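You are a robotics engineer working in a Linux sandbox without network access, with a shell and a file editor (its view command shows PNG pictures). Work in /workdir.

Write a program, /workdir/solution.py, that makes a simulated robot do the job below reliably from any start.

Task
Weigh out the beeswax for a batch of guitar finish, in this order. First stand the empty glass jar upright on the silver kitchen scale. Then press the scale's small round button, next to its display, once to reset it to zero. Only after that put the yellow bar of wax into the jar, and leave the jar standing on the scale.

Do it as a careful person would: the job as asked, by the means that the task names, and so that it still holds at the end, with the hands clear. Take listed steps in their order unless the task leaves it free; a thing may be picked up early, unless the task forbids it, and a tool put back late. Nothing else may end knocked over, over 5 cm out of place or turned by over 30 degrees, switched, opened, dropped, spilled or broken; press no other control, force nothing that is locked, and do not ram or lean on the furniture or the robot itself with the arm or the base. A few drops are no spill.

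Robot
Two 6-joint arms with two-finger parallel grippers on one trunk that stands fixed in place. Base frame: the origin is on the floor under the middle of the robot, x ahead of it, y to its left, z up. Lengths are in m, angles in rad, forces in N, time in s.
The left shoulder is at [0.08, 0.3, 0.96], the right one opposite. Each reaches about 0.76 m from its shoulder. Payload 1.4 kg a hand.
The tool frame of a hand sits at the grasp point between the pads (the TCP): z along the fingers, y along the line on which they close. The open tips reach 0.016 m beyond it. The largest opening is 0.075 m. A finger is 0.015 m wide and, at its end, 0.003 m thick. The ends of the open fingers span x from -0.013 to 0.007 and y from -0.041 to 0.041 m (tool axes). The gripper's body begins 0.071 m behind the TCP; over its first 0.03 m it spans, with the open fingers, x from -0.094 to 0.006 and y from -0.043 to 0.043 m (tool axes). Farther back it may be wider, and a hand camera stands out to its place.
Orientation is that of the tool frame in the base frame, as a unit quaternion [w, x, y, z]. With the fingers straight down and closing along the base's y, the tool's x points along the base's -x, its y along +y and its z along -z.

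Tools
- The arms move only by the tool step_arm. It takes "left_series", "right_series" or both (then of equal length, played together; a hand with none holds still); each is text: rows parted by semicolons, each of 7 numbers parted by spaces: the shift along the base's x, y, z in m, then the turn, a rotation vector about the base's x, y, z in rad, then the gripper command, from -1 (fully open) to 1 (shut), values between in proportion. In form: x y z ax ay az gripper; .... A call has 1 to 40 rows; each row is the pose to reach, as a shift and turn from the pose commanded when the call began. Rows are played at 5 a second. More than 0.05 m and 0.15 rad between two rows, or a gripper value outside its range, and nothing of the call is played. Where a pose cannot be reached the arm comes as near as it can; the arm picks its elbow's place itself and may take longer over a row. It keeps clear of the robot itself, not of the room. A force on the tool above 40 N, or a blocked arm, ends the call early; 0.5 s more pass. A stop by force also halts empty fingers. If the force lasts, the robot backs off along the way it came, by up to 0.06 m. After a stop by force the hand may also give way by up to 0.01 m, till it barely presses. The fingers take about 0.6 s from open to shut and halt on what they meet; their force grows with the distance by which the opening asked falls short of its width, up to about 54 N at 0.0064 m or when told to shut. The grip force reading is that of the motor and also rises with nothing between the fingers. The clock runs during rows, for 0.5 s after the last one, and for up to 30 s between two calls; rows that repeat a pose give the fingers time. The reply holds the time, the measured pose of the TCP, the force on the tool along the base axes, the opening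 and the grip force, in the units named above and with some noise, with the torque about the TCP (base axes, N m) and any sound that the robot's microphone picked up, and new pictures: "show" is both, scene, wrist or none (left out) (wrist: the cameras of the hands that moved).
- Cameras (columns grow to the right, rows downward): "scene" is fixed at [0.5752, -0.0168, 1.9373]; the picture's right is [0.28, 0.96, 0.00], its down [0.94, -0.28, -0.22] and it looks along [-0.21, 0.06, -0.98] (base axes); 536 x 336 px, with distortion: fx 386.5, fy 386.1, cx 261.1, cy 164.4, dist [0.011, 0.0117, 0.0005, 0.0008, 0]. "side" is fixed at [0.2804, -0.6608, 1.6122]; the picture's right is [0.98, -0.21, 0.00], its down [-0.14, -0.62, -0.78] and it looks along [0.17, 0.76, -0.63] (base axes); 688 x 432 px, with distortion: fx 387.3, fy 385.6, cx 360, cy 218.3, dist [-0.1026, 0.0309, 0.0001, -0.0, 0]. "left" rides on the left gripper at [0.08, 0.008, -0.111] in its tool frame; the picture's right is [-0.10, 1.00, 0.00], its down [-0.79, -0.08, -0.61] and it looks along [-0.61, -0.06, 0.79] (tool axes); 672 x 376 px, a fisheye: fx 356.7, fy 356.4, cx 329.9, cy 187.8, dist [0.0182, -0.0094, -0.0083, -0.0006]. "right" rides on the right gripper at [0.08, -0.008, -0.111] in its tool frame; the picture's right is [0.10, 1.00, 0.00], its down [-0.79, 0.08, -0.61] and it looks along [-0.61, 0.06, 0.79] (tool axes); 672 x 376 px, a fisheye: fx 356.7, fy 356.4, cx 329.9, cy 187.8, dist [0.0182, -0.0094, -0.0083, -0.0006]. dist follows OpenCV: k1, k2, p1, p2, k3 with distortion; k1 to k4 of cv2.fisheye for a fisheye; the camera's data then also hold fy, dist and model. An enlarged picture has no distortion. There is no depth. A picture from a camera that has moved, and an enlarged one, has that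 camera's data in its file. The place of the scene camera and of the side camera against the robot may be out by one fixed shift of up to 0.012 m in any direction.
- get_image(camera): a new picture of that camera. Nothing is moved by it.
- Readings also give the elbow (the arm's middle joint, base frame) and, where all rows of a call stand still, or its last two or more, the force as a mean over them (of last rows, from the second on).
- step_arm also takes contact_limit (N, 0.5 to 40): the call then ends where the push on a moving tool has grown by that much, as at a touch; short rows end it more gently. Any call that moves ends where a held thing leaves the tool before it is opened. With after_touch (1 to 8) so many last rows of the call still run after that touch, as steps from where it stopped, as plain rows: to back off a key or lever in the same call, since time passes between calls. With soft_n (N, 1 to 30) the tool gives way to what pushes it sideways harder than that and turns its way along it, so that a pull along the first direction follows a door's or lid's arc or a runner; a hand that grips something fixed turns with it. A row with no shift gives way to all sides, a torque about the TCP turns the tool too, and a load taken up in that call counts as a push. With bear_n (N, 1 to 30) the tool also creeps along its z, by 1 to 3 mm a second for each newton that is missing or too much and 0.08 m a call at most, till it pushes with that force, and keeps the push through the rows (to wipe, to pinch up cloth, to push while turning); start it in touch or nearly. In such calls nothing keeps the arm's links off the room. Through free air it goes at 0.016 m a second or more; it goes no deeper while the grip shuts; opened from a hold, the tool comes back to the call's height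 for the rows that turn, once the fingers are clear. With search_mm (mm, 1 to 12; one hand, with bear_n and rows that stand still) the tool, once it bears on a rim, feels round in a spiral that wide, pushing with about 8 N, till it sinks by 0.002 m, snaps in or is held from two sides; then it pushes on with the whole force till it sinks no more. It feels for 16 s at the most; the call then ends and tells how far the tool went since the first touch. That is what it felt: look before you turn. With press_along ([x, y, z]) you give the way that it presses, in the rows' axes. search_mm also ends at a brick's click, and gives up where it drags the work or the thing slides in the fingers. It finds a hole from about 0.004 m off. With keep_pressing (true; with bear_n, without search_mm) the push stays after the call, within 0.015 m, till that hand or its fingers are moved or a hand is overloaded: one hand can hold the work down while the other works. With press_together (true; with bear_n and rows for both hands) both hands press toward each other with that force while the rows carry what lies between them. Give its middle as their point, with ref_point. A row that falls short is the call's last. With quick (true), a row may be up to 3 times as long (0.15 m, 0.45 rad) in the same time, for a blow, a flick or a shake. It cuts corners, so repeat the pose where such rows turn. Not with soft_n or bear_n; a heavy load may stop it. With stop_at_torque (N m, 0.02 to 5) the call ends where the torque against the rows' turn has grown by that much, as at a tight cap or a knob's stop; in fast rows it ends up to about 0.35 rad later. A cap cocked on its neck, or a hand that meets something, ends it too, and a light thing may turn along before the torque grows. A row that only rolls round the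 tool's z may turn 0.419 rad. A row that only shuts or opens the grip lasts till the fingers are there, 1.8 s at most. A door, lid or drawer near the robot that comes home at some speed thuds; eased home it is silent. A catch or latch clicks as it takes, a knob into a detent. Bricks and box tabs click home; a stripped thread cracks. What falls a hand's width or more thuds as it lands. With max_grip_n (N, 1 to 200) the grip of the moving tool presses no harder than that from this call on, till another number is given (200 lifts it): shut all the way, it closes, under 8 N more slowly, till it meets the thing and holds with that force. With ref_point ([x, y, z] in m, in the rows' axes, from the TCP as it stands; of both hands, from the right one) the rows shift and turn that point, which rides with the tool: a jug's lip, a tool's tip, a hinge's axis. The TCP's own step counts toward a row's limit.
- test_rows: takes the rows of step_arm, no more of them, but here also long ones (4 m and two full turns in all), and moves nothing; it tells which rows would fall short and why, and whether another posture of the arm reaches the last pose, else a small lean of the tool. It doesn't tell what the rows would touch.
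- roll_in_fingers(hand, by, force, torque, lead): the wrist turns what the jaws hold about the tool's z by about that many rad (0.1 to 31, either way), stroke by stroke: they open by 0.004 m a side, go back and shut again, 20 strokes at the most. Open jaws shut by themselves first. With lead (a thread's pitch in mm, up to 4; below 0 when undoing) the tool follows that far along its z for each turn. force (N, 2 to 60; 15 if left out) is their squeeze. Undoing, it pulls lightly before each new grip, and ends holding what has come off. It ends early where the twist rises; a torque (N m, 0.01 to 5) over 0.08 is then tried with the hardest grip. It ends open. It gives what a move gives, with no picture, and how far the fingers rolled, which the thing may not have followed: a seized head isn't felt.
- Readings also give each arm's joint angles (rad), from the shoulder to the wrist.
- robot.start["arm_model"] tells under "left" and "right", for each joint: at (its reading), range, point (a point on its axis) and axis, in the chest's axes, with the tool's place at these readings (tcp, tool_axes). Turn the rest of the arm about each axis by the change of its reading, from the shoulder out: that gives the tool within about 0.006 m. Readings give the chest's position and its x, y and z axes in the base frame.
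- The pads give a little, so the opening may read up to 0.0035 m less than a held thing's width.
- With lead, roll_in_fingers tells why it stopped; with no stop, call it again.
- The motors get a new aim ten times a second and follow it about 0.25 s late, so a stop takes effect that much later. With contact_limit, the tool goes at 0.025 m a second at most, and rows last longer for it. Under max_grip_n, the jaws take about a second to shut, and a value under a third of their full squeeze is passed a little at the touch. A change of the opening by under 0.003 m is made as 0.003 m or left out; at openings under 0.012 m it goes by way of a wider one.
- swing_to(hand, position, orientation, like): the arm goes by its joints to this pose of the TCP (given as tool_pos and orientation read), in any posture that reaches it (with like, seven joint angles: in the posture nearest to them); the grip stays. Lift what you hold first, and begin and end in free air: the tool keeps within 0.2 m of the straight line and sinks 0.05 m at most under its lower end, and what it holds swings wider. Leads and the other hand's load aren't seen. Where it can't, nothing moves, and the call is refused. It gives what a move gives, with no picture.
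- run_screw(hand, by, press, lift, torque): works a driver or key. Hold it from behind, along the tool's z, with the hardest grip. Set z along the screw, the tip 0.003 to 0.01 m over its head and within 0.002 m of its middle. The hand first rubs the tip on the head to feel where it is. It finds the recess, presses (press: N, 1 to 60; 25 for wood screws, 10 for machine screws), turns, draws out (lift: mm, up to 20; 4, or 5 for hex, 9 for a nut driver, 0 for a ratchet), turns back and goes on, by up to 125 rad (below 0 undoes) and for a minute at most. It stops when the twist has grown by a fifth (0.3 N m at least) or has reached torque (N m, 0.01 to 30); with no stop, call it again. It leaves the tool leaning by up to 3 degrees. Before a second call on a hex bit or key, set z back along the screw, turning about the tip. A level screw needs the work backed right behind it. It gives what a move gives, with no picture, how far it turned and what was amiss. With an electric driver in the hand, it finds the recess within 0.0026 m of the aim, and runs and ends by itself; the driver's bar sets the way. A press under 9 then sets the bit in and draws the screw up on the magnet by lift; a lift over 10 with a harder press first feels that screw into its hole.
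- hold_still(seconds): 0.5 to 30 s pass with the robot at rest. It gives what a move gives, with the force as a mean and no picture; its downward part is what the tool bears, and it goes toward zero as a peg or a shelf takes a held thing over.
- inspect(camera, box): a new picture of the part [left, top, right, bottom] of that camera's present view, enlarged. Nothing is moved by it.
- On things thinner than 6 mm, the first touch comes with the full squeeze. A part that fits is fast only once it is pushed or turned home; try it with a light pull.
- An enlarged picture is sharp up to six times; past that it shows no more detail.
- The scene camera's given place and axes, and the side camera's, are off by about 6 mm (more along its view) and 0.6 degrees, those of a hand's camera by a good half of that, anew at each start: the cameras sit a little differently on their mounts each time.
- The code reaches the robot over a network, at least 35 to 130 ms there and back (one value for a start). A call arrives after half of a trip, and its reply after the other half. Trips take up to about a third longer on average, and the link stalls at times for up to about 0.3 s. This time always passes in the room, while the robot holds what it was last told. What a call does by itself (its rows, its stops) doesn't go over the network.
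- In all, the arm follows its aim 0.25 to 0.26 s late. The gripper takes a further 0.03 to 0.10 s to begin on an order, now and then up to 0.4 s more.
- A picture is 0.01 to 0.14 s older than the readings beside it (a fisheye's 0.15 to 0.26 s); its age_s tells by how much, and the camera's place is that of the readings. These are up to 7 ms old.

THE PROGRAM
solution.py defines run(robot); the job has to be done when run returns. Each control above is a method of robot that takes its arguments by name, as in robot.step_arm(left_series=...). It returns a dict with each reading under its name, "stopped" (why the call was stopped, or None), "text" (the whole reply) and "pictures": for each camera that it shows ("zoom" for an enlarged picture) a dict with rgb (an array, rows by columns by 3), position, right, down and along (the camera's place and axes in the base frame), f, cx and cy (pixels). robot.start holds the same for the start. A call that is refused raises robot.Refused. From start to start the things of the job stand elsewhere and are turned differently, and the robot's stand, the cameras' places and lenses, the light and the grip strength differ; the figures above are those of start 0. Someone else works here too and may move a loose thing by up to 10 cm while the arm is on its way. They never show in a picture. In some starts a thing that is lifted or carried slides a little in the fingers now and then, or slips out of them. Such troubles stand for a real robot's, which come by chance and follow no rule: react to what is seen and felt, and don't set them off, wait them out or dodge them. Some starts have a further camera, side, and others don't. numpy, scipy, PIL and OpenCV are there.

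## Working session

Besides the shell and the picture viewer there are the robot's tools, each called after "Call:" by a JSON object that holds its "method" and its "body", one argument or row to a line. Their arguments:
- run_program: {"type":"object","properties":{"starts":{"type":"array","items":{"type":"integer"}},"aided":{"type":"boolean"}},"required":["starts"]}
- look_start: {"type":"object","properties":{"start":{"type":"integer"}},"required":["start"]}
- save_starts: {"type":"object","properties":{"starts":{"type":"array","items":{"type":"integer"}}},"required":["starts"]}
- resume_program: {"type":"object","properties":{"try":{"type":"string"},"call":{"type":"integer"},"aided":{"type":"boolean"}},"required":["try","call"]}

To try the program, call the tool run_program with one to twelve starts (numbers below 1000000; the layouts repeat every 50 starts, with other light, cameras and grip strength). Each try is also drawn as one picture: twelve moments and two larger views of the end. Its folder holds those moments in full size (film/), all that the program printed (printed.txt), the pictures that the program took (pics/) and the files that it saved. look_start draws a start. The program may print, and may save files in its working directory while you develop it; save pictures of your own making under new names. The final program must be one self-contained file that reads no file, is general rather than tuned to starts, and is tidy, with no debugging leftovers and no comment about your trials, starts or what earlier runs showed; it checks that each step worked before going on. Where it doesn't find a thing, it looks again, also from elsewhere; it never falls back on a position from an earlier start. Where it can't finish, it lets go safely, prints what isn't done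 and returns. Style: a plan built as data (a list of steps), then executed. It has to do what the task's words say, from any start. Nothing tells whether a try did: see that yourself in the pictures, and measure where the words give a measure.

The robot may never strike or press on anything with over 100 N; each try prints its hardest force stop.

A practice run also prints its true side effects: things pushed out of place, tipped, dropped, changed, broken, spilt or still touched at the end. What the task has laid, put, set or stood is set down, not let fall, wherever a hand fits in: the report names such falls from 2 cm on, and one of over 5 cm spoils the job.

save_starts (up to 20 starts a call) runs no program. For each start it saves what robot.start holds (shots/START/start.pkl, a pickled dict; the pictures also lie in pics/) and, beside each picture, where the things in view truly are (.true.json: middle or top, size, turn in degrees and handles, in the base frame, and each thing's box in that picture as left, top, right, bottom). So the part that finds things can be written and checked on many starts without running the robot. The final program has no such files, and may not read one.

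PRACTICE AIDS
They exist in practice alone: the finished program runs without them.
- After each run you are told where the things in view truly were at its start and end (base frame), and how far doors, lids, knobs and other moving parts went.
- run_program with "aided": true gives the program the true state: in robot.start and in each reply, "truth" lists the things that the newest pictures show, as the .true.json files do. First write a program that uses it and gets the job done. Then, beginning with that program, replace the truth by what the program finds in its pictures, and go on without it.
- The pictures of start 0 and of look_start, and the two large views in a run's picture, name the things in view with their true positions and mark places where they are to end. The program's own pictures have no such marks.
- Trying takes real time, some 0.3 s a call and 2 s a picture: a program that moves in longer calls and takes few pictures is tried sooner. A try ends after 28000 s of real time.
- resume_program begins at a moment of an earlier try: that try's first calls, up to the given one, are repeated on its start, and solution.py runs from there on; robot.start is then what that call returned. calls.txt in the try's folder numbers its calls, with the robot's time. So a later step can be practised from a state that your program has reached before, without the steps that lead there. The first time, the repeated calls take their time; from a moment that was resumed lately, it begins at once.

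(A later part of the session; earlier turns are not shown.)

```bash
cd /workdir; cat dev/parts/70_job.py
```

```text
# ------------------------------------------------------------------------------ the job

# Tool poses of the left hand as (x, y, z, heading, lean, roll); the right hand mirrors them.
ASIDE = (0.20, 0.42, 1.08, 0.7, 0.35, 0.0)
WATCHING = (0.26, 0.28, 1.17, -0.35, 0.8, 0.0)
SURVEY = [(0.36, 0.21, 1.11, -1.2, 0.8, -1.5), (0.49, 0.32, 1.10, -0.8, 1.0, -1.4),
          (0.52, 0.23, 1.10, -0.5, 0.9, -1.4), (0.45, 0.18, 1.08, -0.4, 0.45, 0.0),
          (0.40, 0.20, 1.09, 0.8, 0.9, 0.6), (0.50, 0.20, 1.09, 0.6, 0.9, 0.7),
          (0.33, 0.26, 1.13, 0.2, 0.8, 1.5), (0.52, 0.34, 1.11, -0.5, 0.7, 1.4),
          (0.50, 0.31, 1.13, -0.7, 0.9, 1.2), (0.36, 0.28, 1.08, -0.3, 0.55, 0.0), WATCHING]
ABOVE_ALL = 1.08

Load = namedtuple("Load", "hand name hold width")
# Where the load is to go, the hand's path up from there, and how wide the jaws then open.
WayDown = namedtuple("WayDown", "goal path opening")


def stance(hand, x, y, z, heading, lean, roll):
    return aim((x, SIDE[hand] * y, z), SIDE[hand] * heading, lean, SIDE[hand] * roll)


class Job:
    """What the robot knows about the job, and the actions that the plan is made of."""

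    def __init__(self, robot):
        self.rig, self.scene, self.load = Rig(robot), None, None
        self.pressed = self.tared = self.filled = False

    # -- looking

    def spot(self, name, guess, reach):
        """Look for a thing within reach of a guess, and note its pose if it clearly shows."""
        thing = THINGS[name]
        views = self.rig.views(apply(guess, thing.middle), thing.radius + reach)
        T, clear = thing.find(views, guess, reach, self.scene.floor) if views else (guess, False)
        note("spot", name, guess, reach, T, clear)
        if clear and reach > NEAR:
            return self.spot(name, T, NEAR)
        if clear:
            self.scene.poses[name] = T
        return clear

    def glance(self, name):
        """Look for a thing where it was last seen, and around there."""
        return any(self.spot(name, self.scene.poses[name], reach) for reach in (NEAR, AROUND))

    def in_place(self, name):
        """Whether a thing is still where it was seen. If it doesn't show, the hands get out of the way."""
        before = self.scene.poses[name]
        if not self.glance(name):
            self.withdraw()
            raise Setback(f"the {name} doesn't show")
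        return alike(before, self.scene.poses[name], 0.008, 0.15)

    def confirm(self, name):
        if not self.in_place(name):
            raise Setback(f"the {name} has been moved")

    def display(self):
        """What most cameras read on the display; empty if none can."""
        scale = self.scene.poses["scale"]
        views = self.rig.views(apply(scale, DISPLAY_AT), 0.05)
        readings = Counter(filter(None, (read_display(view, scale) for view in views)))
        note("display", scale, readings)
        return max(readings, key=readings.get, default="")

    def take_stock(self):
        """Look at all things again and read the display. What doesn't show is forgotten."""
        poses = self.scene.poses
        for name in THINGS:
            if name in poses and not self.glance(name):
                del poses[name]
        jar = poses.get("jar")
        self.filled = jar is not None and wax_shows_in(self.rig.views(place_of(jar @ WAX_IN_JAR), 0.06), jar)
        if self.filled:
            poses["wax"] = jar @ WAX_IN_JAR
        elif self.pressed and "scale" in poses:
            reading = self.display()
            self.tared = len(reading) < 3 and (self.tared or reading == "0" or "click" in self.rig.sounds)

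    def holding(self):
        return self.load is not None and abs(self.rig.opening(self.load.hand) - self.load.width) < 0.004

    def check_load(self):
        """Make sure that the load is still held, and measure how it sits. Returns its pose."""
        hand, name, hold, _ = self.load
        if not self.holding():
            raise Setback(f"the {name} isn't between the fingers")
        thing, tool = THINGS[name], self.rig.at(hand)
        expected = tool @ inv(hold)
        T, clear = thing.follow(self.rig.views(apply(expected, thing.middle), thing.radius + 0.01), expected, tool)
        note("held", name, expected, tool, T, clear)
        if clear:
            self.load = self.load._replace(hold=inv(T) @ tool)
        return T if clear else expected

    # -- moving

    def take_stance(self, numbers):
        self.rig.follow({hand: stance(hand, *numbers)[None] for hand in SIDE}, BRISK)
        self.rig.pause(*SIDE)

    def travel(self, hand, goal, within=0.003):
        points, radii = hand_shape(self.load.width if self.load else self.rig.jaws[hand])
        if self.load:
            points = np.vstack([points, apply(inv(self.load.hold), THINGS[self.load.name].surface)])
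            radii = np.pad(radii, (0, len(points) - len(radii)))
        path = self.scene.route(hand, self.rig.at(hand), goal, (points, radii), self.load and self.load.name)
        self.rig.follow({hand: path}, CALM if self.load else BRISK)
        self.rig.settle(hand, goal, within)
        if not alike(self.rig.at(hand), goal, 0.03, 0.3):
            raise Setback(f"the {hand} hand didn't arrive")

    def descend(self, hand, path):
        """Go down a path that `Scene.rise` gave, in stages. Tells whether the hand got to its foot."""
        parts = np.array_split(path[-2::-1], min(int(np.ptp(path[:, 2, 3]) / 0.021) + 1, 4))
        for part in parts:
            self.rig.follow({hand: part}, GENTLE)
            self.rig.settle(hand, part[-1], 0.0013 if part is parts[-1] else 0.002)
            off = place_of(self.rig.at(hand)) - place_of(part[-1])
            if norm(off[:2]) > 0.005 or off[2] > 0.008:
                return False
        return True

    def pick(self, name):
        rig, scene = self.rig, self.scene
        _, hand, take, hold, width, opening = scene.best_carry(name)
        note("carry", Carry(_, hand, take, hold, width, opening))
        rig.jaws[hand] = opening
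        for height in (0.09, 0.04):
            self.travel(hand, scene.rise(hand, scene.poses[name] @ take, height)[-1])
            self.confirm(name)
        if not self.descend(hand, scene.rise(hand, scene.poses[name] @ take, 0.04)):
            raise Setback("something is in the fingers' way")
        self.load = Load(hand, name, hold, width)
        rig.set_jaws(hand, 0)
        if not self.holding():
            self.release(max(rig.opening(hand), width) + 0.02)
            raise Setback(f"the fingers missed the {name}")
        path = scene.rise(hand, rig.at(hand), 0.036)
        rig.follow({hand: path}, GENTLE)
        rig.settle(hand, path[-1], 0.003)

    def way_back(self):
        """The way down to where the load was taken from."""
        hand, name, hold, width = self.load
        goal = self.scene.poses[name]
        return WayDown(goal, self.scene.rise(hand, goal @ hold, 0.03), width + 0.02)

    def way_down(self):
        """The best way down for the load as it now sits. It may be let go a little tilted or a little high."""
        hand, name, hold, width = self.load
        tilts = span(0.1, 0.05)
        holds = turn(hold[:3, 1], tilts) @ hold
        for goals, above in itertools.product(MOVES[name].goals(self.scene), (0, 0.004)):
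            detour = np.sqrt(sizes(difference(self.rig.at(hand) @ inv(hold), goals.poses))) @ (2.5, 0.5)
            goals = goals._replace(poses=shift(above * UP) @ goals.poses, costs=goals.costs + detour)
            cost, i, j = self.scene.best_pair(hand, name, holds, (tilts / 0.03) ** 2, width, goals)
            if np.isfinite(cost):
                goal = goals.poses[j]
                note("goal", goal, round(float(cost), 1), float(tilts[i]))
                path = self.scene.rise(hand, goal @ holds[i], goals.hover - goal[2, 3])
                return WayDown(goal, path, width + goals.release)
        return self.way_back()

    def put(self):
        rig, (hand, name, *_) = self.rig, self.load
        for round_ in range(5):
            self.check_load()
            goal, path, opening = self.way_down()
            arrived = round_ and alike(rig.at(hand), path[-1], 0.012, 0.2)
            self.travel(hand, path[-1])
            if self.in_place(MOVES[name].target) and arrived:
                break
        try:
            self.descend(hand, path)
            if self.check_load()[2, 3] > goal[2, 3] + 0.007:
                raise Setback(f"the {name} won't go all the way down")
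        except Setback:
            rig.follow({hand: path[path[:, 2, 3] >= min(rig.at(hand)[2, 3], path[-1, 2, 3])]}, GENTLE)
            raise
        self.release(opening)

    def release(self, opening):
        hand, name, hold, _ = self.load
        self.scene.poses[name], self.load = self.rig.at(hand) @ inv(hold), None
        self.rig.set_jaws(hand, opening)
        self.rig.lead[hand] = np.zeros(6)

    def withdraw(self):
        """Put whatever is still held back where it was taken from, and draw the hands back."""
        rig, poses = self.rig, self.scene.poses
        if self.load:
            (hand, name, *_), back = self.load, self.way_back()
            if rig.opening(hand) > 0.001:
                self.travel(hand, back.path[-1])
                self.descend(hand, back.path)
            self.release(back.opening)
            poses[name] = pose(axes_of(back.goal), [*poses[name][:2, 3], back.goal[2, 3]])
        for hand in SIDE:
            here, home = rig.at(hand), stance(hand, *WATCHING)
            if not alike(here, home, 0.03, 0.3):
                rig.lead[hand] = np.zeros(6)
                rig.follow({hand: self.scene.rise(hand, here, max(ABOVE_ALL - here[2, 3], 0))}, GENTLE)
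                self.travel(hand, home, 0.02)
                rig.anchor(hand)

    def recover(self):
        """After an attempt: unless a load is still held, get the hands clear and see how things stand."""
        if self.load:
            self.rig.set_jaws(self.load.hand, 0)
        if self.scene and not self.holding():
            self.withdraw()
            self.take_stock()

    # -- the plan's actions

    def survey(self):
        rig, shots = self.rig, []
        rig.follow({hand: shift([max(1.03 - rig.at(hand)[2, 3], 0) * UP]) @ rig.at(hand) for hand in SIDE}, BRISK)
        self.take_stance(ASIDE)
        for camera in sorted(set(rig.cameras) - set(SIDE)):
            for point in grid([0.48, 0.78], [-0.25, 0.05, 0.35], [BENCH]):
                shots += rig.close_ups(point, 0.17, [camera])
        for numbers in SURVEY:
            self.take_stance(numbers)
            shots += [rig.enlarge(hand, [115, 0, 555, 300]) for hand in SIDE]
        note("shots", shots)
        rig.model, bench_spots = calibrate(shots, rig.model.mounts)
        note("model", dict(rig.model.errors), rig.model.mounts, bench_spots)
        self.scene = Scene(rig.model, bench_spots)

    def search(self):
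        """Look all over the bench for the things that are missing, if need be from several viewpoints."""
        for numbers in (WATCHING, SURVEY[-2], SURVEY[4], ASIDE):
            self.take_stance(numbers)
            if all(any(self.spot(name, shift((0.55, y, BENCH)), WIDE) for y in THINGS[name].haunts)
                   for name in self.missing()):
                return
        raise Setback(f"the {self.missing()[0]} is nowhere to be seen")

    def move(self, name):
        """Take a thing one stage nearer to its place. A load that is still held goes first."""
        if not self.load:
            self.pick(name)
        self.put()

    def press_button(self):
        """One stroke with the shut fingertips: deeper and deeper until the click, and a little beyond."""
        rig, scene = self.rig, self.scene
        hand, press = button_press(scene)
        rig.jaws[hand] = 0
        self.travel(hand, scene.rise(hand, scene.poses["scale"] @ press, 0.035)[-1])
        self.confirm("jar")
        self.confirm("scale")
        touch = scene.poses["scale"] @ press
        if not self.descend(hand, scene.rise(hand, shift(0.011 * UP) @ touch, 0.024)):
            raise Setback("something is in the fingers' way")
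        self.pressed, rig.sounds = True, ""
        for depth in np.arange(0.007, 0.04, 0.007):
            rig.follow({hand: shift([-depth * UP]) @ touch}, GENTLE)
            note("press", depth, difference(touch, rig.at(hand)))
            if "click" in rig.sounds:
                rig.follow({hand: shift([-(depth + 0.005) * UP] * 2) @ touch}, GENTLE)
                break
        rig.follow({hand: shift([0.015 * UP]) @ touch}, CALM)

    # -- the plan's checks

    def calibrated(self):
        return self.scene is not None

    def missing(self):
        return [name for name in THINGS if name not in self.scene.poses]

    def all_found(self):
        return not self.missing()

    def jar_placed(self):
        """Within reach for filling, and near the middle of the plate or, once that is zeroed, anywhere on it."""
        scene = self.scene
        handy = self.filled or scene.stretch(scene.filler(), "jar") < FILL_REACH
        return handy and (scene.jar_on_scale() if self.tared else scene.jar_on_scale(within=0.036))

    def zeroed(self):
        return self.tared

    def wax_on_end(self):
        return self.scene.wax_on_end()

    def wax_in_jar(self):
        return self.filled


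Step = namedtuple("Step", "name act done attempts")
PLAN = [
    Step("calibrate the arms and cameras", Job.survey, Job.calibrated, 2),
    Step("find the scale, the jar and the wax", Job.search, Job.all_found, 4),
    Step("stand the jar on the scale", lambda job: job.move("jar"), Job.jar_placed, 7),
    Step("zero the scale", Job.press_button, Job.zeroed, 3),
    Step("stand the wax on end", lambda job: job.move("wax"), Job.wax_on_end, 9),
    Step("lower the wax into the jar", lambda job: job.move("wax"), Job.wax_in_jar, 7),
]


def run(robot):
    """Keep working on the first step of the plan whose result doesn't show."""
    def attempt(name, action):
        try:
            action(job)
        except (Setback, robot.Refused) as why:
            print(f"Setback ({name}): {why}")
            note("setback", str(why))
            return False
        return True

    job, tries, able = Job(robot), Counter(), True
    while left := list(itertools.dropwhile(lambda step: step.done(job), PLAN)):
        step = left[0]
        if tries[step] == step.attempts or not able:
            if job.calibrated():
                attempt("let go", Job.withdraw)
            print("Not done:", "; ".join(step.name for step in left))
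            return
        tries[step] += 1
        note("step", step.name)
        attempt(step.name, step.act)
        able = any(attempt("draw back", Job.recover) for _ in range(4))
    print("Done: the jar stands on the zeroed scale, with the wax in it.")
```

```bash
cd /workdir; sed -n 170,210p runs/021_start114/log.txt; ls runs/021_start114; ls runs/021_start114/film; cat dev/parts/50_rig.py
```

```text
[179] shots scene right left side
[179] edges [ 0.666 -0.02   0.032] [0.69, 0.5, 0.66, 0.53]
[179] spot scale 0.015 ok at [666. -20. 918.] moved [ 0.2 -0.5  0.   0.   0.   0. ] up 0.0 | err [-2.  1.  9.] tilt 0 foot [0.9, 0.918]
[180] call t=130.9 r n3 [578.5 -82.  966.8] dq[ -0.7 -15.5  -8.6  13.3   3.5  -2.7] F[-0.1  0.3  2.4] w0.0 g43.8   
[180] settle [-1.2 -0.2 -7.3 -0.1  0.6 -0. ]
[181] call t=131.7 r n1 [579.  -83.  961.9] dq[ -2.7 -12.2 -11.6  12.9   4.6  -3.1] F[-0.5 -0.3  2.8] w0.0 g44.6   
[181] settle [-1.4 -0.1 -2.4  0.   0.3  0. ]
[182] call t=132.9 r n3 [578.5 -82.2 949.8] dq[ -0.9 -11.8 -13.4  16.8   5.8  -1.4] F[-0.6 -0.4  2.1] w0.0 g44.3   
[182] settle [-1.4  0.1 -2.3  0.1  0.2  0.1]
[183] call t=133.8 r n1 [577.3 -82.3 946.4] dq[ -0.5 -10.8  -8.4  13.1   7.1  -1.2] F[ 1.  -0.1  1.6] w0.0 g44.2   
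[183] settle [-0.3  0.4  1.1  0.1 -0.   0.1]
[184] call t=135.2 r n4 [582.3 -80.4 935.5] dq[ -1.1 -12.4 -20.4   2.3   5.7  -2.9] F[-0.2 -0.2  1.6] w0.0 g44.3   
[184] press 7.0 [  5.2   1.8  -1.1   7.7 -21.3  -0.6] -0.0
[185] call t=136.2 r n2 [585.5 -78.4 934.5] dq[  0.1 -18.8 -20.  -15.5   6.6  -1.3] F[1.4 0.7 3.5] w0.0 g44.5   {'heard': 'click'}
[185] press 14.0 [  8.7   3.1  -2.1  16.5 -43.3  -1.6] 0.0006
[186] call t=137.1 r n1 [587.5 -77.3 932.9] dq[  0.6 -23.6 -16.3 -30.6   6.6  -2.3] F[1.6 0.2 3.8] w0.0 g44.4   
[187] call t=138.1 r n2 [575.3 -82.1 938. ] dq[ 1.4 -0.6 17.2 -8.8  7.4 -2.6] F[-5.  -1.8 -3.3] w0.0 g44.3   
[188] call t=143.7 r n25 [ 573.   -85.2 1084.5] dq[ -0.2   0.1 -14.3   5.3   0.8  -1.6] F[-10.8  -4.5  -6.4] w0.0 g44.7   
[188] route [   14.    14.    14.    14.    14.    14.    14. -1000.]
[189] call t=146.6 r n11 [ 270.2 -280.1 1166.2] dq[ -1.4   3.1  14.6 -15.5   4.    3.8] F[ 1.2  2.2 -1.3] w0.0 g44.9   
[189] settle [-3.4  0.6  3.2 -0.  -0.2  0.3]
[190] call t=147.4 r n1 [ 269.3 -279.7 1166.5] dq[  1.5   2.8  11.8 -11.2   6.2   5.6] F[ 0.2  0.8 -2.9] w0.0 g44.2 swing  
[194] shots scene right left side
[194] edges [ 0.666 -0.02   0.027] [0.69, 0.48, 0.68, 0.59]
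[194] spot scale 0.015 ok at [666.  -19.8 918. ] moved [ 0.   0.3  0.   0.   0.  -0.3] up 0.0 | err [-2.   1.3  9. ] tilt 0 foot [0.9, 0.918]
[198] shots scene right left side
[198] edges [ 0.634 -0.032] [0.67, 0.35, 0.33, 0.4]
[198] spot jar 0.015 ok at [634.5 -32.  973. ] moved [ 0.  -0.2  0.   0.   0.   0. ] up 0.0 | err [-1.5  1.   0. ] tilt 0 foot [0.918, 1.028]
[201] shots scene left side
[201] wax [ 0.442 -0.208  0.912] 16.217 1.0 3
[201] spot wax 0.015 ok at [ 442.4 -207.5  912.5] moved [ 0.1  0.1 -0.  -0.  -0.   0. ] up 0.0 | err [-2.6  0.5  0.5] tilt 0 foot [0.9, 0.925]
[205] shots scene right left side
[205] inside []
[209] shots scene right left side
[209] display (Counter({'0': 4}),)
[209] step stand the wax on end
[209] carry right cost 2.9 w 0.045
[209] route [   14.    14.    14.    14.    14.    14.    14. -1000.]
[210] call t=167.7 r n7 [ 435.9 -215.8 1018.3] dq[-12.2 -10.2  -7.2   9.4  -9.2  -7.5] F[-0.2 -0.9  3.5] w73.0 g0.1   
[210] settle [ 0.   4.4 -5.4 -0.1  0.5  0.1]
[211] call t=168.5 r n1 [ 435.2 -211.9 1014.8] dq[ -7.8 -14.9   0.1   2.8  -7.5  -8.8] F[-0.4 -0.9  2.5] w73.0 g0.0   
calls.txt
film
film.png
log.pkl
log.txt
pics
printed.txt
solution.py
00_0s.png
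01_16s.png
02_32s.png
03_58s.png
04_74s.png
05_93s.png
06_111s.png
07_135s.png
08_168s.png
09_203s.png
10_245s.png
11_283s.png
# ------------------------------------------------------------------------------ the robot

BRISK, CALM, GENTLE = (0.035, 0.1), (0.02, 0.07), (0.006, 0.04)  # shift and turn per row
LEAD_LOW, LEAD_HIGH = np.array([-0.012] * 3 + [-0.07] * 3), np.array([0.012, 0.012, 0.04] + [0.07] * 3)
GRIP_FORCE = 35


def paced(hand, joints, pace):
    """Rows of joint angles along a path, as far apart as the pace allows."""
    def spread(path, marks, count):
        return np.column_stack([np.interp(np.linspace(0, marks[-1], count), marks, q) for q in path.T])

    dense = spread(joints, np.arange(len(joints)), 200)
    tools = frames(hand, dense)[-1]
    rows = np.append(0, np.cumsum((sizes(difference(tools[:-1], tools[1:])) / pace).max(1) + 1e-6))
    return spread(dense, rows, int(rows[-1]) + 2)[1:]


def aim_after(reply, hand, rows):
    """The joint angles that an arm aims at after a call.

    A stop leaves it aiming at where it is. A row that falls short ends the call, less what it lacks.
    """
    read = read_pose(reply, hand)
    short = re.search(r"row (\d+):.*short by (\S+) m and (\S+) rad", reply["text"])
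    if reply["stopped"]:
        return solve(hand, read)[0]
    if not short:
        return rows[-1]
    row = frames(hand, rows[int(short[1]) - 1])[-1]
    lack = unit(difference(row, read).reshape(2, 3)) * [[float(short[2])], [float(short[3])]]
    return solve(hand, nudged(row, lack.ravel()))[0]


class Rig:
    """The arms and cameras, addressed by their true poses."""

    def __init__(self, robot):
        self.robot, self.reply, self.cameras = robot, robot.start, robot.start["pictures"]
        self.ordered = {hand: solve(hand, read_pose(self.reply, hand))[0] for hand in SIDE}
        self.driven = dict(self.ordered)  # the joint angles behind the gears' backlash
        self.lead = {hand: np.zeros(6) for hand in SIDE}  # how far orders must go beyond the aim
        self.jaws = {hand: self.opening(hand) for hand in SIDE}
        self.sounds = ""
        self.model = Calibration({hand: inv(read_pose(self.reply, hand)) @ given_pose(self.cameras[hand])
                                  for hand in SIDE})

    def at(self, hand):
        return self.model.true_pose(hand, self.driven[hand])

    def opening(self, hand):
        return self.reply[f"{hand}_grip_width"]

    def _series(self, hand, joints):
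        tools = frames(hand, joints)[-1]
        rows = difference(frames(hand, self.ordered[hand])[-1], tools)
        grip = np.clip(1 - 2 * self.jaws[hand] / OPEN, -1, 1)
        return ";".join(" ".join(f"{v:.5f}" for v in [*row, grip]) for row in rows)

    def _take_in(self, reply):
        self.reply, self.sounds = reply, self.sounds + reply.get("heard", "")
        for hand in SIDE:
            read = solve(hand, read_pose(reply, hand))[0]
            self.driven[hand] = np.clip(self.driven[hand], read - BACKLASH, read + BACKLASH)

    def play(self, orders, **options):
        """Play rows of joint angles, for one hand or both."""
        length = max(map(len, orders.values()))
        for numbers in np.array_split(np.arange(length), (length + 39) // 40):
            parts = {hand: np.take(rows, numbers, 0, mode="clip") for hand, rows in orders.items()}
            series = {f"{hand}_series": self._series(hand, rows) for hand, rows in parts.items()}
            self._take_in(self.robot.step_arm(**series, **options))
            note("call", self.reply, orders, options)
            self.ordered.update({hand: aim_after(self.reply, hand, rows) for hand, rows in parts.items()})
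            if self.reply["stopped"]:
                raise Setback(self.reply["stopped"])
            for hand, rows in parts.items():
                if not alike(*frames(hand, [self.ordered[hand], rows[-1]])[-1], 0.01, 0.15):
                    raise Setback(f"the {hand} hand fell short")

    def anchor(self, hand):
        """Rows only count from the last aim; this orders that aim outright, so that no offset stays."""
        T = frames(hand, self.ordered[hand])[-1]
        quaternion = np.roll(Rotation.from_matrix(axes_of(T)).as_quat(), 1)
        self._take_in(self.robot.swing_to(hand=hand, position=place_of(T).tolist(), orientation=quaternion.tolist(),
                                          like=np.insert(self.ordered[hand], 2, 0).tolist()))
        note("call", self.reply, {hand: [self.ordered[hand]]}, "swing")

    def follow(self, paths, pace):
        """Move one hand or both through true poses."""
        orders = {}
        for hand, path in paths.items():
            joints = np.clip(self.model.joints(hand, nudged(path, self.lead[hand]))[0], JOINT_LOW, JOINT_HIGH)
            orders[hand] = paced(hand, np.vstack([self.ordered[hand], joints]), pace)
        self.play(orders)

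    def settle(self, hand, goal, within):
        """Order more and more until the soft joints have got there; the height may be off by twice as much."""
        before = self.lead[hand]
        for _ in range(6):
            left = difference(self.at(hand), goal)
            note("settle", left * ([1000] * 3 + [57.3] * 3))
            if (sizes(left / [1, 1, 2, 15, 15, 15]) < within).all():
                break
            self.lead[hand] = np.clip(self.lead[hand] + 0.6 * left, before + LEAD_LOW, before + LEAD_HIGH)
            self.follow({hand: goal[None]}, GENTLE)

    def pause(self, *hands, rows=2, **options):
        self.play({hand: [self.ordered[hand]] * rows for hand in hands}, **options)

    def set_jaws(self, hand, opening):
        self.jaws[hand] = opening
        self.pause(hand, rows=4, max_grip_n=GRIP_FORCE)

    def enlarge(self, camera, box):
        picture = self.robot.inspect(camera=camera, box=[int(v) for v in box])["pictures"]["zoom"]
        return Shot(camera, picture, self.driven.get(camera))

    def close_ups(self, point, radius, cameras):
        """Enlarged shots of what lies around a point, from those cameras that face it."""
        shots = []
        for camera in cameras:
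            lens = self.cameras[camera]
            seen = apply(inv(self.model.camera_pose(camera, lens, self.driven.get(camera))), point)
            angle = np.arctan2(norm(seen[:2]), seen[2])
            out = angle if lens.get("model") == "fisheye" else np.tan(angle)
            out *= 1 + lens.get("dist", [0])[0] * out ** 2
            middle = lens["f"] * out * unit(seen[:2]) + [lens["cx"], lens["cy"]]
            half = lens["f"] * np.arctan2(radius, norm(seen) if camera in SIDE else seen[2])
            low, high = np.maximum(middle - half, 0), np.minimum(middle + half, np.shape(lens["rgb"])[1::-1])
            if angle < 1.1 and (high - low > 0.7 * half).all():
                shots.append(self.enlarge(camera, [*low, *high]))
        note("shots", shots) if len(cameras) > 1 else None
        return shots

    def views(self, point, radius):
        return [self.model.view(shot) for shot in self.close_ups(point, radius, self.cameras)]
```

```bash
cd /workdir; cat dev/parts/60_plan.py; cat dev/build.sh dev/final.sh dev/wrapper.py
```

```text
# ------------------------------------------------------------------------------ planning

LEAST_ROOM, LEAST_GAP, TRAVEL_GAP = 0.05, 0.0025, 0.014
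FILL_REACH = 0.67  # how far from its shoulder a hand can still lower the bar into the jar

# Ways to take a thing, as tool poses in its frame: where to close, and how it then sits in the jaws.
Grasps = namedtuple("Grasps", "takes holds costs width opening")
# Poses to put a thing in, the height at which it is brought there, and how much the jaws then open.
Goals = namedtuple("Goals", "poses costs hover release")
Carry = namedtuple("Carry", "cost hand take hold width opening")


def hand_shape(opening):
    """Balls (middles in the tool frame, radii) that cover the fingers, the gripper and its camera."""
    parts = [(finger_corners(side, opening, np.linspace(0, 0.068, 14)), 0.0) for side in (-1, 1)]
    parts += [(grid([-0.075, -0.045, -0.012], [-0.03, 0.03], [-0.078]), 0.028),
              (grid([-0.044], [0], [-0.12, -0.17]), 0.045), (grid([0.01, 0.05, 0.089], [0], [-0.122]), 0.022)]
    return np.vstack([p for p, _ in parts]), np.concatenate([np.full(len(p), r) for p, r in parts])


def scale_distance(points):
    return box_distance(points + 0.02 * UP, np.append(SCALE_HALF, 0.02))


def jar_distance(points):
    section = np.stack([norm(points[..., :2], axis=-1) - JAR_BORE, points[..., 2]], -1)
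    half = np.array([JAR_RADIUS - JAR_BORE, JAR_HEIGHT]) / 2
    return box_distance(section - half, half)


def wax_distance(points):
    return box_distance(points, WAX_HALF - 0.0005)


Thing = namedtuple("Thing", "find follow haunts middle radius distance surface")
THINGS = {
    "scale": Thing(find_scale, None, (0, -0.25, 0.25), np.zeros(3), 0.14, scale_distance, None),
    "jar": Thing(find_jar, follow_jar, (0.25, 0, -0.25), JAR_HEIGHT / 2 * UP, 0.07, jar_distance,
                 np.vstack([ring(JAR_RADIUS, 12)[0] + z * UP for z in (0, JAR_HEIGHT)])),
    "wax": Thing(find_wax, follow_wax, (-0.25, 0, 0.25), np.zeros(3), 0.05, wax_distance,
                 grid(span(1, 0.125), [-1, 0, 1], [-1, 1]) * (WAX_HALF - 0.001)),
}


class Scene:
    """Where the things were last seen, and what the arms can do among them."""

    def __init__(self, model, bench_spots):
        self.model, self.poses = model, {}
        outline = cv2.convexHull(np.float32(bench_spots))
        spots = grid(np.arange(0.3, 0.62, 0.025), span(0.45, 0.025))
        inside = np.array([cv2.pointPolygonTest(outline, tuple(spot), True) for spot in spots])
        safe = (inside > 0.02) & (norm(spots[:, None] - bench_spots, axis=2).min(1) < 0.05)
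        self.spots, self.spot_room = spots[safe], inside[safe]

    def floor(self, xy):
        """The height of what a thing would stand on."""
        points = np.column_stack([xy, np.full(len(xy), BENCH)])
        on_scale = "scale" in self.poses and scale_distance(apply(inv(self.poses["scale"]), points)) < 0
        return np.where(on_scale, PLATE, points[:, 2])

    def jar_on_scale(self, within=SCALE_HALF - JAR_RADIUS):
        offset = apply(inv(self.poses["scale"]), place_of(self.poses["jar"]))
        return (np.abs(offset[:2]) < within).all()

    def stretch(self, hand, name):
        return norm(place_of(self.poses[name]) - shoulder(hand))

    def nearest_hand(self, name):
        return min(SIDE, key=lambda hand: self.stretch(hand, name))

    def filler(self):
        """The hand that is to put the wax into the jar."""
        hand = self.nearest_hand("wax")
        return hand if self.stretch(hand, "scale") < FILL_REACH + 0.01 else self.nearest_hand("scale")

    def wax_on_end(self):
        return abs(self.poses["wax"][2, 0]) > 0.9

    def distance(self, points, without):
        """From points to the nearest thing, leaving one out."""
        return np.min([THINGS[name].distance(apply(inv(T), points))
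                       for name, T in self.poses.items() if name != without], 0, initial=1)

    def gap(self, tools, shape, without=None):
        points = apply(tools, shape[0])
        return (np.minimum(self.distance(points, without), points[..., 2] - BENCH) - shape[1]).min(-1)

    def strain(self, hand, tools, opening, without=None):
        """How awkward tool poses are: infinite where they're out of reach or would touch something."""
        room, cost = self.model.joints(hand, tools)[1], np.full(len(tools), np.inf)
        fits = room > LEAST_ROOM
        gap = np.maximum(self.gap(tools[fits], hand_shape(opening), without), 1e-6)
        cost[fits] = np.where(gap > LEAST_GAP, 0.04 / room[fits] + 0.002 / gap, np.inf)
        return cost

    def free_spots(self, name):
        """Places on the bench to put a thing for a while, with a cost for being cramped."""
        apart = self.distance(np.column_stack([self.spots, np.full(len(self.spots), PLATE)]), name)
        free = apart > 0.055
        return self.spots[free], 0.04 / self.spot_room[free] + 0.04 / apart[free]

    def best_pair(self, hand, name, holds, costs, width, goals):
        """The cheapest (cost, hold's number, goal's number) for putting a thing down."""
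        totals, best = np.add.outer(costs, goals.costs, dtype=np.float32), (np.inf, 0, 0)
        order, opening = np.flatnonzero(np.isfinite(totals)), min(width + goals.release, OPEN)
        order = order[totals.flat[order].argsort()]
        for first in range(0, len(order), 3000):
            i, j = np.unravel_index(order[first:first + 3000], totals.shape)
            if totals[i[0], j[0]] >= best[0] - 0.3:
                break
            cost = totals[i, j] + self.strain(hand, goals.poses[j] @ holds[i], opening, name)
            best = min(best, (cost.min(), i[cost.argmin()], j[cost.argmin()]))
        return best

    def best_carry(self, name):
        """The best way to take a thing so that it can go to the first possible choice of goals."""
        families = MOVES[name].grasps(self.poses[name])
        for goals in MOVES[name].goals(self):
            carries = []
            for hand, grasps in itertools.product(SIDE, families):
                tools = self.poses[name] @ grasps.takes.reshape(-1, 4, 4)
                costs = grasps.costs + self.strain(hand, tools, grasps.opening).reshape(grasps.costs.shape)
                cost, i, _ = self.best_pair(hand, name, grasps.holds, costs.min(1), grasps.width, goals)
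                carries.append(Carry(cost, hand, grasps.takes[i, costs[i].argmin()], grasps.holds[i], *grasps[3:]))
            carry = min(carries, key=lambda c: c.cost)
            if np.isfinite(carry.cost):
                return carry
        raise Setback(f"no hand can reach the {name} where it is")

    def rise(self, hand, T, height):
        """A path straight up from a pose. Where reach runs out, it bends toward the shoulder."""
        pivot, share = place_of(T), np.linspace(0, 1, 13)
        axis = unit(np.cross(place_of(T) - shoulder(hand), UP))
        paths = [turn(axis, lean * share, pivot) @ shift(np.outer(share, height * UP) - pivot) @ T
                 for lean in np.arange(0, 0.7, 0.03)]
        return max(paths, key=lambda path: min(self.model.joints(hand, path[3:])[1].min(), 0.8 * LEAST_ROOM))

    def route(self, hand, start, goal, shape, without):
        """A clear path between two poses: straight if possible, else in an arch."""
        (a, b), room = self.model.joints(hand, np.array([start, goal]))
        share = np.linspace(0, 1, 41)[:, None]
        across, arch = a + (b - a) * (1 - np.cos(np.pi * share)) / 2, np.sin(np.pi * share) * np.eye(6)[1]
        paths = [straight(start, goal, 41)]
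        paths += [self.model.true_pose(hand, across - lift * arch) for lift in (0, 0.05, 0.1, 0.2, 0.3, 0.45, 0.6)]
        gaps = [min(self.gap(path[2:-2], shape, without).min(), TRAVEL_GAP)
                if self.model.joints(hand, path)[1].min() > min(0.02, *room - 0.01) else -1 for path in paths]
        note("route", 1000 * np.array(gaps))
        if max(gaps) < LEAST_GAP:
            raise Setback("the way is blocked")
        return paths[np.argmax(gaps)][1:]


def jar_grasps(jar):
    """Pinches of the wall, with the part of the fingers that crosses the rim centred on the jar."""
    heading, side, lean = grid(np.arange(0, 2 * np.pi, 0.35), [-1, 1], np.arange(0.3, 1.26, 0.05)).T
    back, front = np.tan(lean), np.tan(0.73 - lean)
    tip = 0.011 * (np.cos(lean) - np.sin(lean) * front)
    depth = np.maximum((0.028 - tip) / (back + front), 0.013)
    corner = np.column_stack([(depth * (back - front) - tip) / 2, side * JAR_BORE, JAR_HEIGHT - depth])
    holds = turn(UP, heading) @ aim(corner, 0, lean) @ shift(-TIP)
    return [Grasps(holds[:, None], holds, (lean ** 4)[:, None], 0.006, 0.03)]


def jar_goals(scene):
    """Near the middle of the plate; failing that, on the bench where the other hand can take over."""
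    def standing(places, costs):
        number, heading = grid(np.arange(len(places)), np.arange(24)).T
        return Goals(turn(UP, heading * np.pi / 12, places[number]), costs[number], PLATE + 0.018, 0.02)

    offsets = grid(span(0.028, 0.007), span(0.028, 0.007), [0])
    offsets = offsets[norm(offsets, axis=1) < 0.031]
    plate, taker = apply(scene.poses["scale"], offsets), shoulder(scene.nearest_hand("scale"))
    spare = FILL_REACH - norm(plate - shoulder(scene.filler()), axis=1)
    unhandy = (np.maximum(0.14 - spare, 0) / 0.04) ** 2 + 10 * (spare < 0.01)
    spots, cramped = scene.free_spots("jar")
    spots = np.column_stack([spots, scene.floor(spots)])
    return [standing(plate, (norm(offsets, axis=1) / 0.02) ** 2 + unhandy),
            standing(spots, cramped + 30 * np.maximum(norm(spots - taker, axis=1), 0.5))]


def wax_grasps(wax):
    """Pinches of the bar from above, across either level axis; the jaws may close a little askew."""
    upright = np.abs(wax[2, :3]).argmax()
    up, families = np.eye(3)[upright] * np.sign(wax[2, upright]), []
    for axis in sorted({0, 1, 2} - {upright}):
        axes = np.column_stack([np.cross(np.eye(3)[axis], up), np.eye(3)[axis], up])
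        half = WAX_HALF @ np.abs(axes)
        depths = [0.012, 0.016] if upright == 0 else [0.016, 0.021]
        heading, lean, along, depth = grid([0, np.pi], span(1.12, 0.08), span(1, 0.5) * (half[0] - 0.01), depths).T
        tip = np.column_stack([along, 0 * along, half[2] - depth + 0.0055 * np.abs(np.sin(lean))])
        opening = min(2 * half[1] + 0.028, OPEN)
        skews = span(0.42, 0.14) if axis > 0 else np.zeros(1)
        takes = np.stack([pose(axes, (0, 0, 0)) @ turn(UP, heading) @ aim(tip, skew, lean) @ shift(-TIP * UP)
                          for skew in skews], 1)
        costs = (along / 0.02) ** 2 + 0.02 / depth + [4, 0.5, 0][axis]
        families.append(Grasps(takes, takes[:, len(skews) // 2], np.add.outer(costs, (skews / 0.16) ** 2),
                               2 * half[1], opening))
    return families


def wax_goals(scene):
    """On end in the jar; failing that, on end on the bench; failing that, flat within easy reach."""
    def either_way_up(poses, costs, *rest):
        return Goals(np.vstack([poses, poses @ turn(Y, np.pi)]), np.tile(costs, 2), *rest)

    spots, cramped = scene.free_spots("wax")
    number, step = grid(np.arange(len(spots)), np.arange(36)).T
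    xy, heading = spots[number], step * np.pi / 18
    hand = scene.filler()
    out = xy - shoulder(hand)[:2]
    facing = heading + np.pi * (np.cos(heading - heading_of(out)) < 0)

    on_end = lying(0, heading, xy, scene.floor)
    retake = scene.strain(hand, aim(place_of(on_end) + 0.035 * UP, facing, 0.95), 0.05, "wax")
    flat = lying(2, heading, xy, scene.floor)
    unhandy = 10 * np.abs(norm(out, axis=1) - 0.42) + 8 * np.sin(heading - heading_of(out)) ** 2
    choices = [either_way_up(on_end, cramped[number] + retake, BENCH + WAX_HALF[0] + 0.025, 0.024),
               either_way_up(flat, cramped[number] + unhandy, BENCH + WAX_HALF[2] + 0.035, 0.024)]

    if scene.wax_on_end() and scene.jar_on_scale():
        heading, aside, fall = grid(span(np.pi, np.pi / 18), span(0.006, 0.003), np.arange(0.001, 0.04, 0.003)).T
        inside = lying(0, heading, scene.poses["jar"][:2, 3] + aside[:, None] * level(heading)[:, :2],
                       lambda _: PLATE + JAR_FLOOR + fall)
        choices.insert(0, either_way_up(inside, (aside / 0.008) ** 2 + 150 * fall + 2 * (fall > 0.017),
                                        PLATE + JAR_HEIGHT + WAX_HALF[0] + 0.02, 0.007))
    return choices


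Move = namedtuple("Move", "grasps goals target")
MOVES = {"jar": Move(jar_grasps, jar_goals, "scale"), "wax": Move(wax_grasps, wax_goals, "jar")}


def button_press(scene):
    """The hand that gets at the button best, and its pose in the scale's frame as it touches."""
    heading, lean = grid(span(np.pi, 0.2), np.arange(0.3, 1.0, 0.05)).T
    presses = aim(BUTTON_AT - 0.002 * level(heading), heading, lean) @ shift(-TIP)
    costs = {hand: scene.strain(hand, shift(0.02 * UP) @ scene.poses["scale"] @ presses, 0) + lean / 2
             + scene.strain(hand, shift(0.002 * UP) @ scene.poses["scale"] @ presses, 0) for hand in SIDE}
    hand = min(SIDE, key=lambda h: costs[h].min())
    if np.isinf(costs[hand].min()):
        raise Setback("no hand can reach the button")
    return hand, presses[costs[hand].argmin()]


cd /workdir/dev; cat parts/*.py > sol.py; cat >> sol.py <<'F'

def note(*a):
    pass
F
cd /workdir/dev; cat parts/*.py | grep -v '^\s*note(' > final.py
import sys; sys.path.insert(0,'/workdir/dev')
from devlog import run
```

View /workdir/runs/021_start114/film.png

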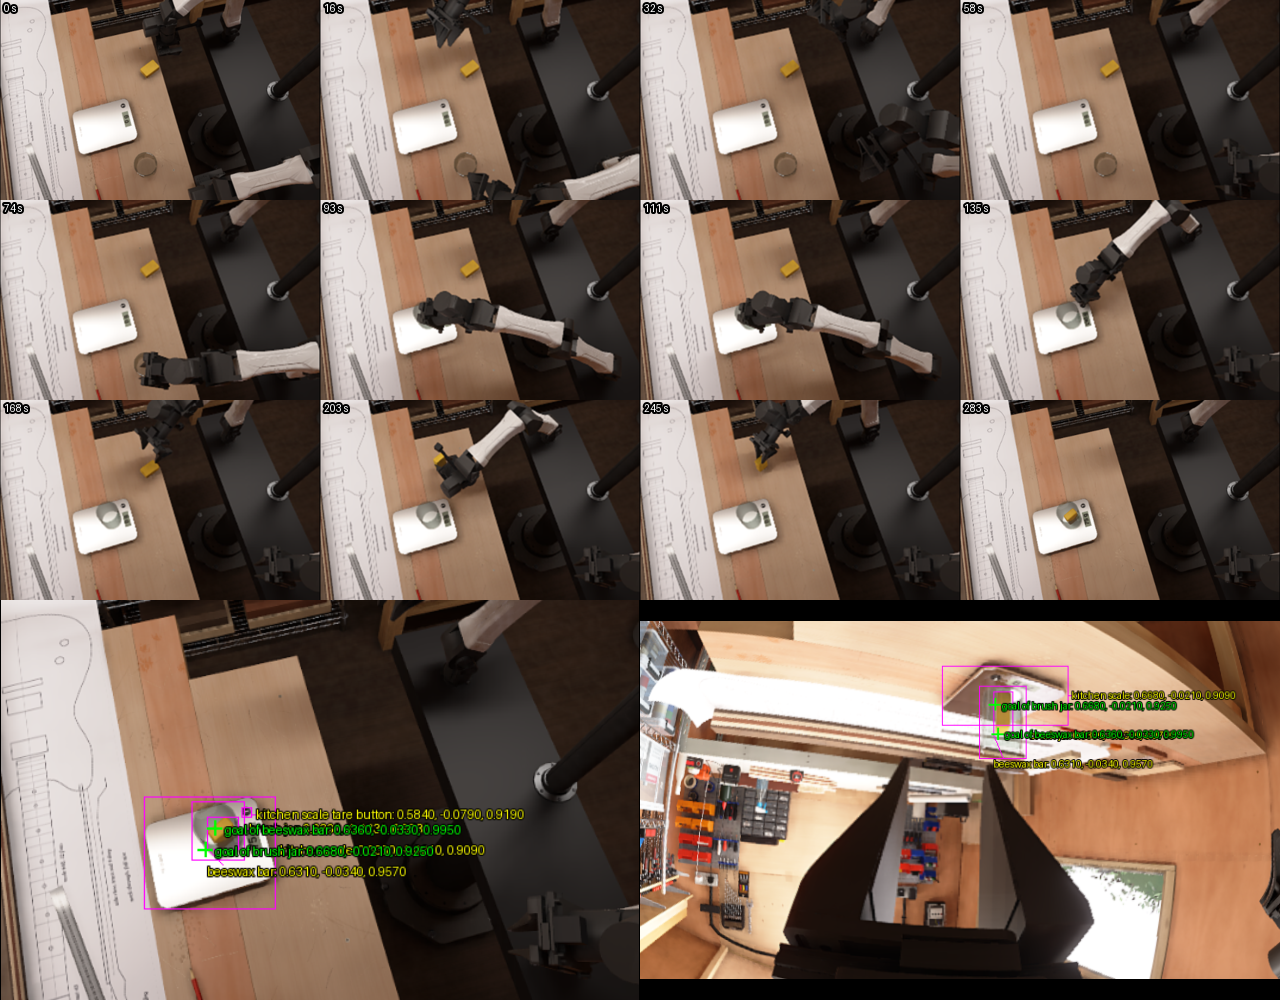

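```bash
cd /workdir; for r in runs/021_* runs/020_*; do echo $r; grep -h "\] press\|heard" $r/log.txt | sed -e 's/dq\[[^]]*\]//' | cut -c1-150; done 2>&1 | head -150
```

```text
runs/021_start114
[184] press 7.0 [  5.2   1.8  -1.1   7.7 -21.3  -0.6] -0.0
[185] call t=136.2 r n2 [585.5 -78.4 934.5]  F[1.4 0.7 3.5] w0.0 g44.5   {'heard': 'click'}
[185] press 14.0 [  8.7   3.1  -2.1  16.5 -43.3  -1.6] 0.0006
runs/021_start120
[188] call t=123.4 r n4 [531.2 -97.4 940.3]  F[1.5 0.6 4.5] w0.0 g44.0   {'heard': 'click'}
[188] press 7.0 [ 1.1  0.8 -3.7  0.7  3.1 -0.7] 0.0018
runs/021_start121
[184] press 7.0 [  2.9   0.8  -1.    2.9 -13.    0.1] 0.0002
[185] call t=118.9 r n2 [ 558.8 -105.3  932.6]  F[2.5 0.1 5.6] w0.0 g45.4   {'heard': 'click'}
[185] press 14.0 [  5.    1.7  -3.5   8.4 -26.4   0.8] 0.0019
runs/021_start122
[181] call t=129.2 l n4 [452.7   5.9 950. ]  F[ 2.1 -2.8  4.7] w0.0 g13.4   {'heard': 'click'}
[181] press 7.0 [ 0.6 -0.7 -3.1 -6.6 -7.5  1.7] 0.002
runs/021_start123
[187] call t=133.5 r n4 [ 530.5 -104.   937.2]  F[2.1 1.2 6.9] w0.0 g0.0   {'heard': 'click'}
[187] press 7.0 [ 0.4  0.6 -2.5  0.7 -5.9  2.5] 0.002
runs/021_start124
[178] call t=117.1 r n4 [451.9 -99.3 937.2]  F[2.1 1.3 6.7] w0.0 g40.4   {'heard': 'click'}
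[178] press 7.0 [ 0.2  0.5 -2.3  2.   2.6  1.4] 0.002
runs/021_start125
[182] call t=122.5 r n4 [503.  -98.1 945.1]  F[ 1.  -0.6  3.6] w0.0 g39.2   {'heard': 'click'}
[182] press 7.0 [ 0.5  1.  -3.2 -1.4 -2.5  1.4] 0.0018
runs/021_start127
[177] call t=129.4 r n4 [497.1 -31.  931.1]  F[0.3 0.6 4.1] w0.0 g41.1   {'heard': 'click'}
[177] press 7.0 [ 1.4  2.1 -1.6  5.3 -8.1  1.5] 0.0013
runs/021_start128
[188] call t=126.6 r n4 [ 524.5 -105.7  945.8]  F[ 1.7 -0.1  2.9] w0.0 g40.7   {'heard': 'click'}
[188] press 7.0 [ 1.1  0.5 -2.9  4.  -8.3  2.2] 0.0012
runs/021_start129
[180] call t=130.2 r n4 [445.4 -29.6 937.6]  F[-1.3 -1.6  3.2] w0.0 g43.8   {'heard': 'click'}
[180] press 7.0 [ 0.5 -0.1 -2.3 -1.2 -9.4 -2.3] 0.0012
runs/021_start164
[179] press 7.0 [  2.1  -0.   -0.7   8.8 -14.7  -1.8] -0.0
[180] call t=118.0 r n2 [582.4 -81.1 934.1]  F[3.2 0.4 4.5] w0.0 g40.8   {'heard': 'click'}
[180] press 14.0 [  4.4   1.1  -3.   14.  -29.   -1.2] 0.0019
runs/021_start214
[183] press 7.0 [ 1.6  1.6 -0.3  2.1 -8.3 -1.9] 0.0002
[184] call t=135.0 r n2 [582.4 -79.8 935.4]  F[ 0.4 -0.3  3.7] w0.0 g44.8   {'heard': 'click'}
[184] press 14.0 [  3.6   2.5  -0.7   7.6 -20.4  -1.4] 0.0006
runs/020_start103
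[181] call t=139.7 r n4 [ 527.3 -104.5  944. ]  F[ 2.  -0.1  3.6] w0.0 g44.3   {'heard': 'click'}
[181] press 7.0 [ 2.4  1.3 -3.4  6.4 -9.   5.7] 0.0011
runs/020_start105
[188] call t=140.8 r n4 [ 398.  -154.4  935.6]  F[1.1 0.4 5.4] w0.0 g36.3   {'heard': 'click'}
[188] press 7.0 [-0.2  0.1 -2.6  3.4 -8.7  0.8] 0.002
runs/020_start109
[185] call t=137.0 r n4 [ 522.5 -237.5  939.5]  F[2.7 0.8 5.6] w0.0 g0.2   {'heard': 'click'}
[185] press 7.0 [-0.9 -0.1 -3.5 -3.9  6.8 -1.1] 0.002
runs/020_start11
[179] call t=140.1 r n4 [ 429.7 -165.8  931.5]  F[-3.5 -1.2  3.8] w0.0 g0.1   {'heard': 'click'}
[179] press 7.0 [ 0.1 -0.6 -2.5  0.4 -6.2 -1.8] 0.0017
runs/020_start113
[195] call t=142.0 r n4 [472.3 -24.7 948.8]  F[1.4 0.7 3.9] w0.0 g44.8   {'heard': 'click'}
[195] press 7.0 [ 0.9  0.8 -3.9  3.8 -3.2  1.8] 0.0015
runs/020_start114
[170] call t=131.3 r n3 [579.1 -83.7 936.1]  F[6.4 1.8 3.1] w0.0 g41.8   {'heard': 'click'}
[170] press 7.0 [  1.6   0.4  -0.7   3.  -12.6   6. ] 0.0006
runs/020_start115
[226] call t=172.2 l n4 [467.6   3.9 941. ]  F[ 0.2 -0.1  3.3] w0.0 g0.0   {'heard': 'click'}
[226] press 7.0 [ 1.2 -1.5 -3.2 -4.4 -5.3  3. ] 0.0013
runs/020_start116
[188] call t=127.6 r n4 [430.8 -91.1 930.9]  F[2.8 1.9 6.7] w0.0 g39.6   {'heard': 'click'}
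[188] press 7.0 [-1.1  0.1 -1.  -0.2  3.8  3.8] 0.002
runs/020_start117
[216] call t=147.6 r n4 [440.8 -80.  935.7]  F[0.2 0.5 3.4] w0.0 g37.3   {'heard': 'click'}
[216] press 7.0 [ 0.2  0.1 -1.9  1.  -6.7  0.2] 0.002
runs/020_start118
[178] press 7.0 [  1.    0.2  -2.1   3.4 -10.2  -0.7] 0.0008
[179] call t=133.3 r n2 [457.7 -46.6 937.8]  F[2.7 0.9 6.1] w0.0 g39.3   {'heard': 'click'}
[179] press 14.0 [  0.8   0.5  -3.7   6.4 -11.2  -0.6] 0.002
runs/020_start126
[175] call t=126.0 r n4 [466.3 -54.3 934. ]  F[0.9 1.2 4.4] w0.0 g40.5   {'heard': 'click'}
[175] press 7.0 [ 1.7  1.1 -3.2  3.2 -1.8 -2.2] 0.002
runs/020_start28
[180] call t=133.9 r n4 [ 524.3 -106.4  944.8]  F[2.5 1.5 4.4] w0.0 g39.2   {'heard': 'click'}
[180] press 7.0 [ 0.  -0.2 -3.6  1.1 -4.3  2.9] 0.0019
```

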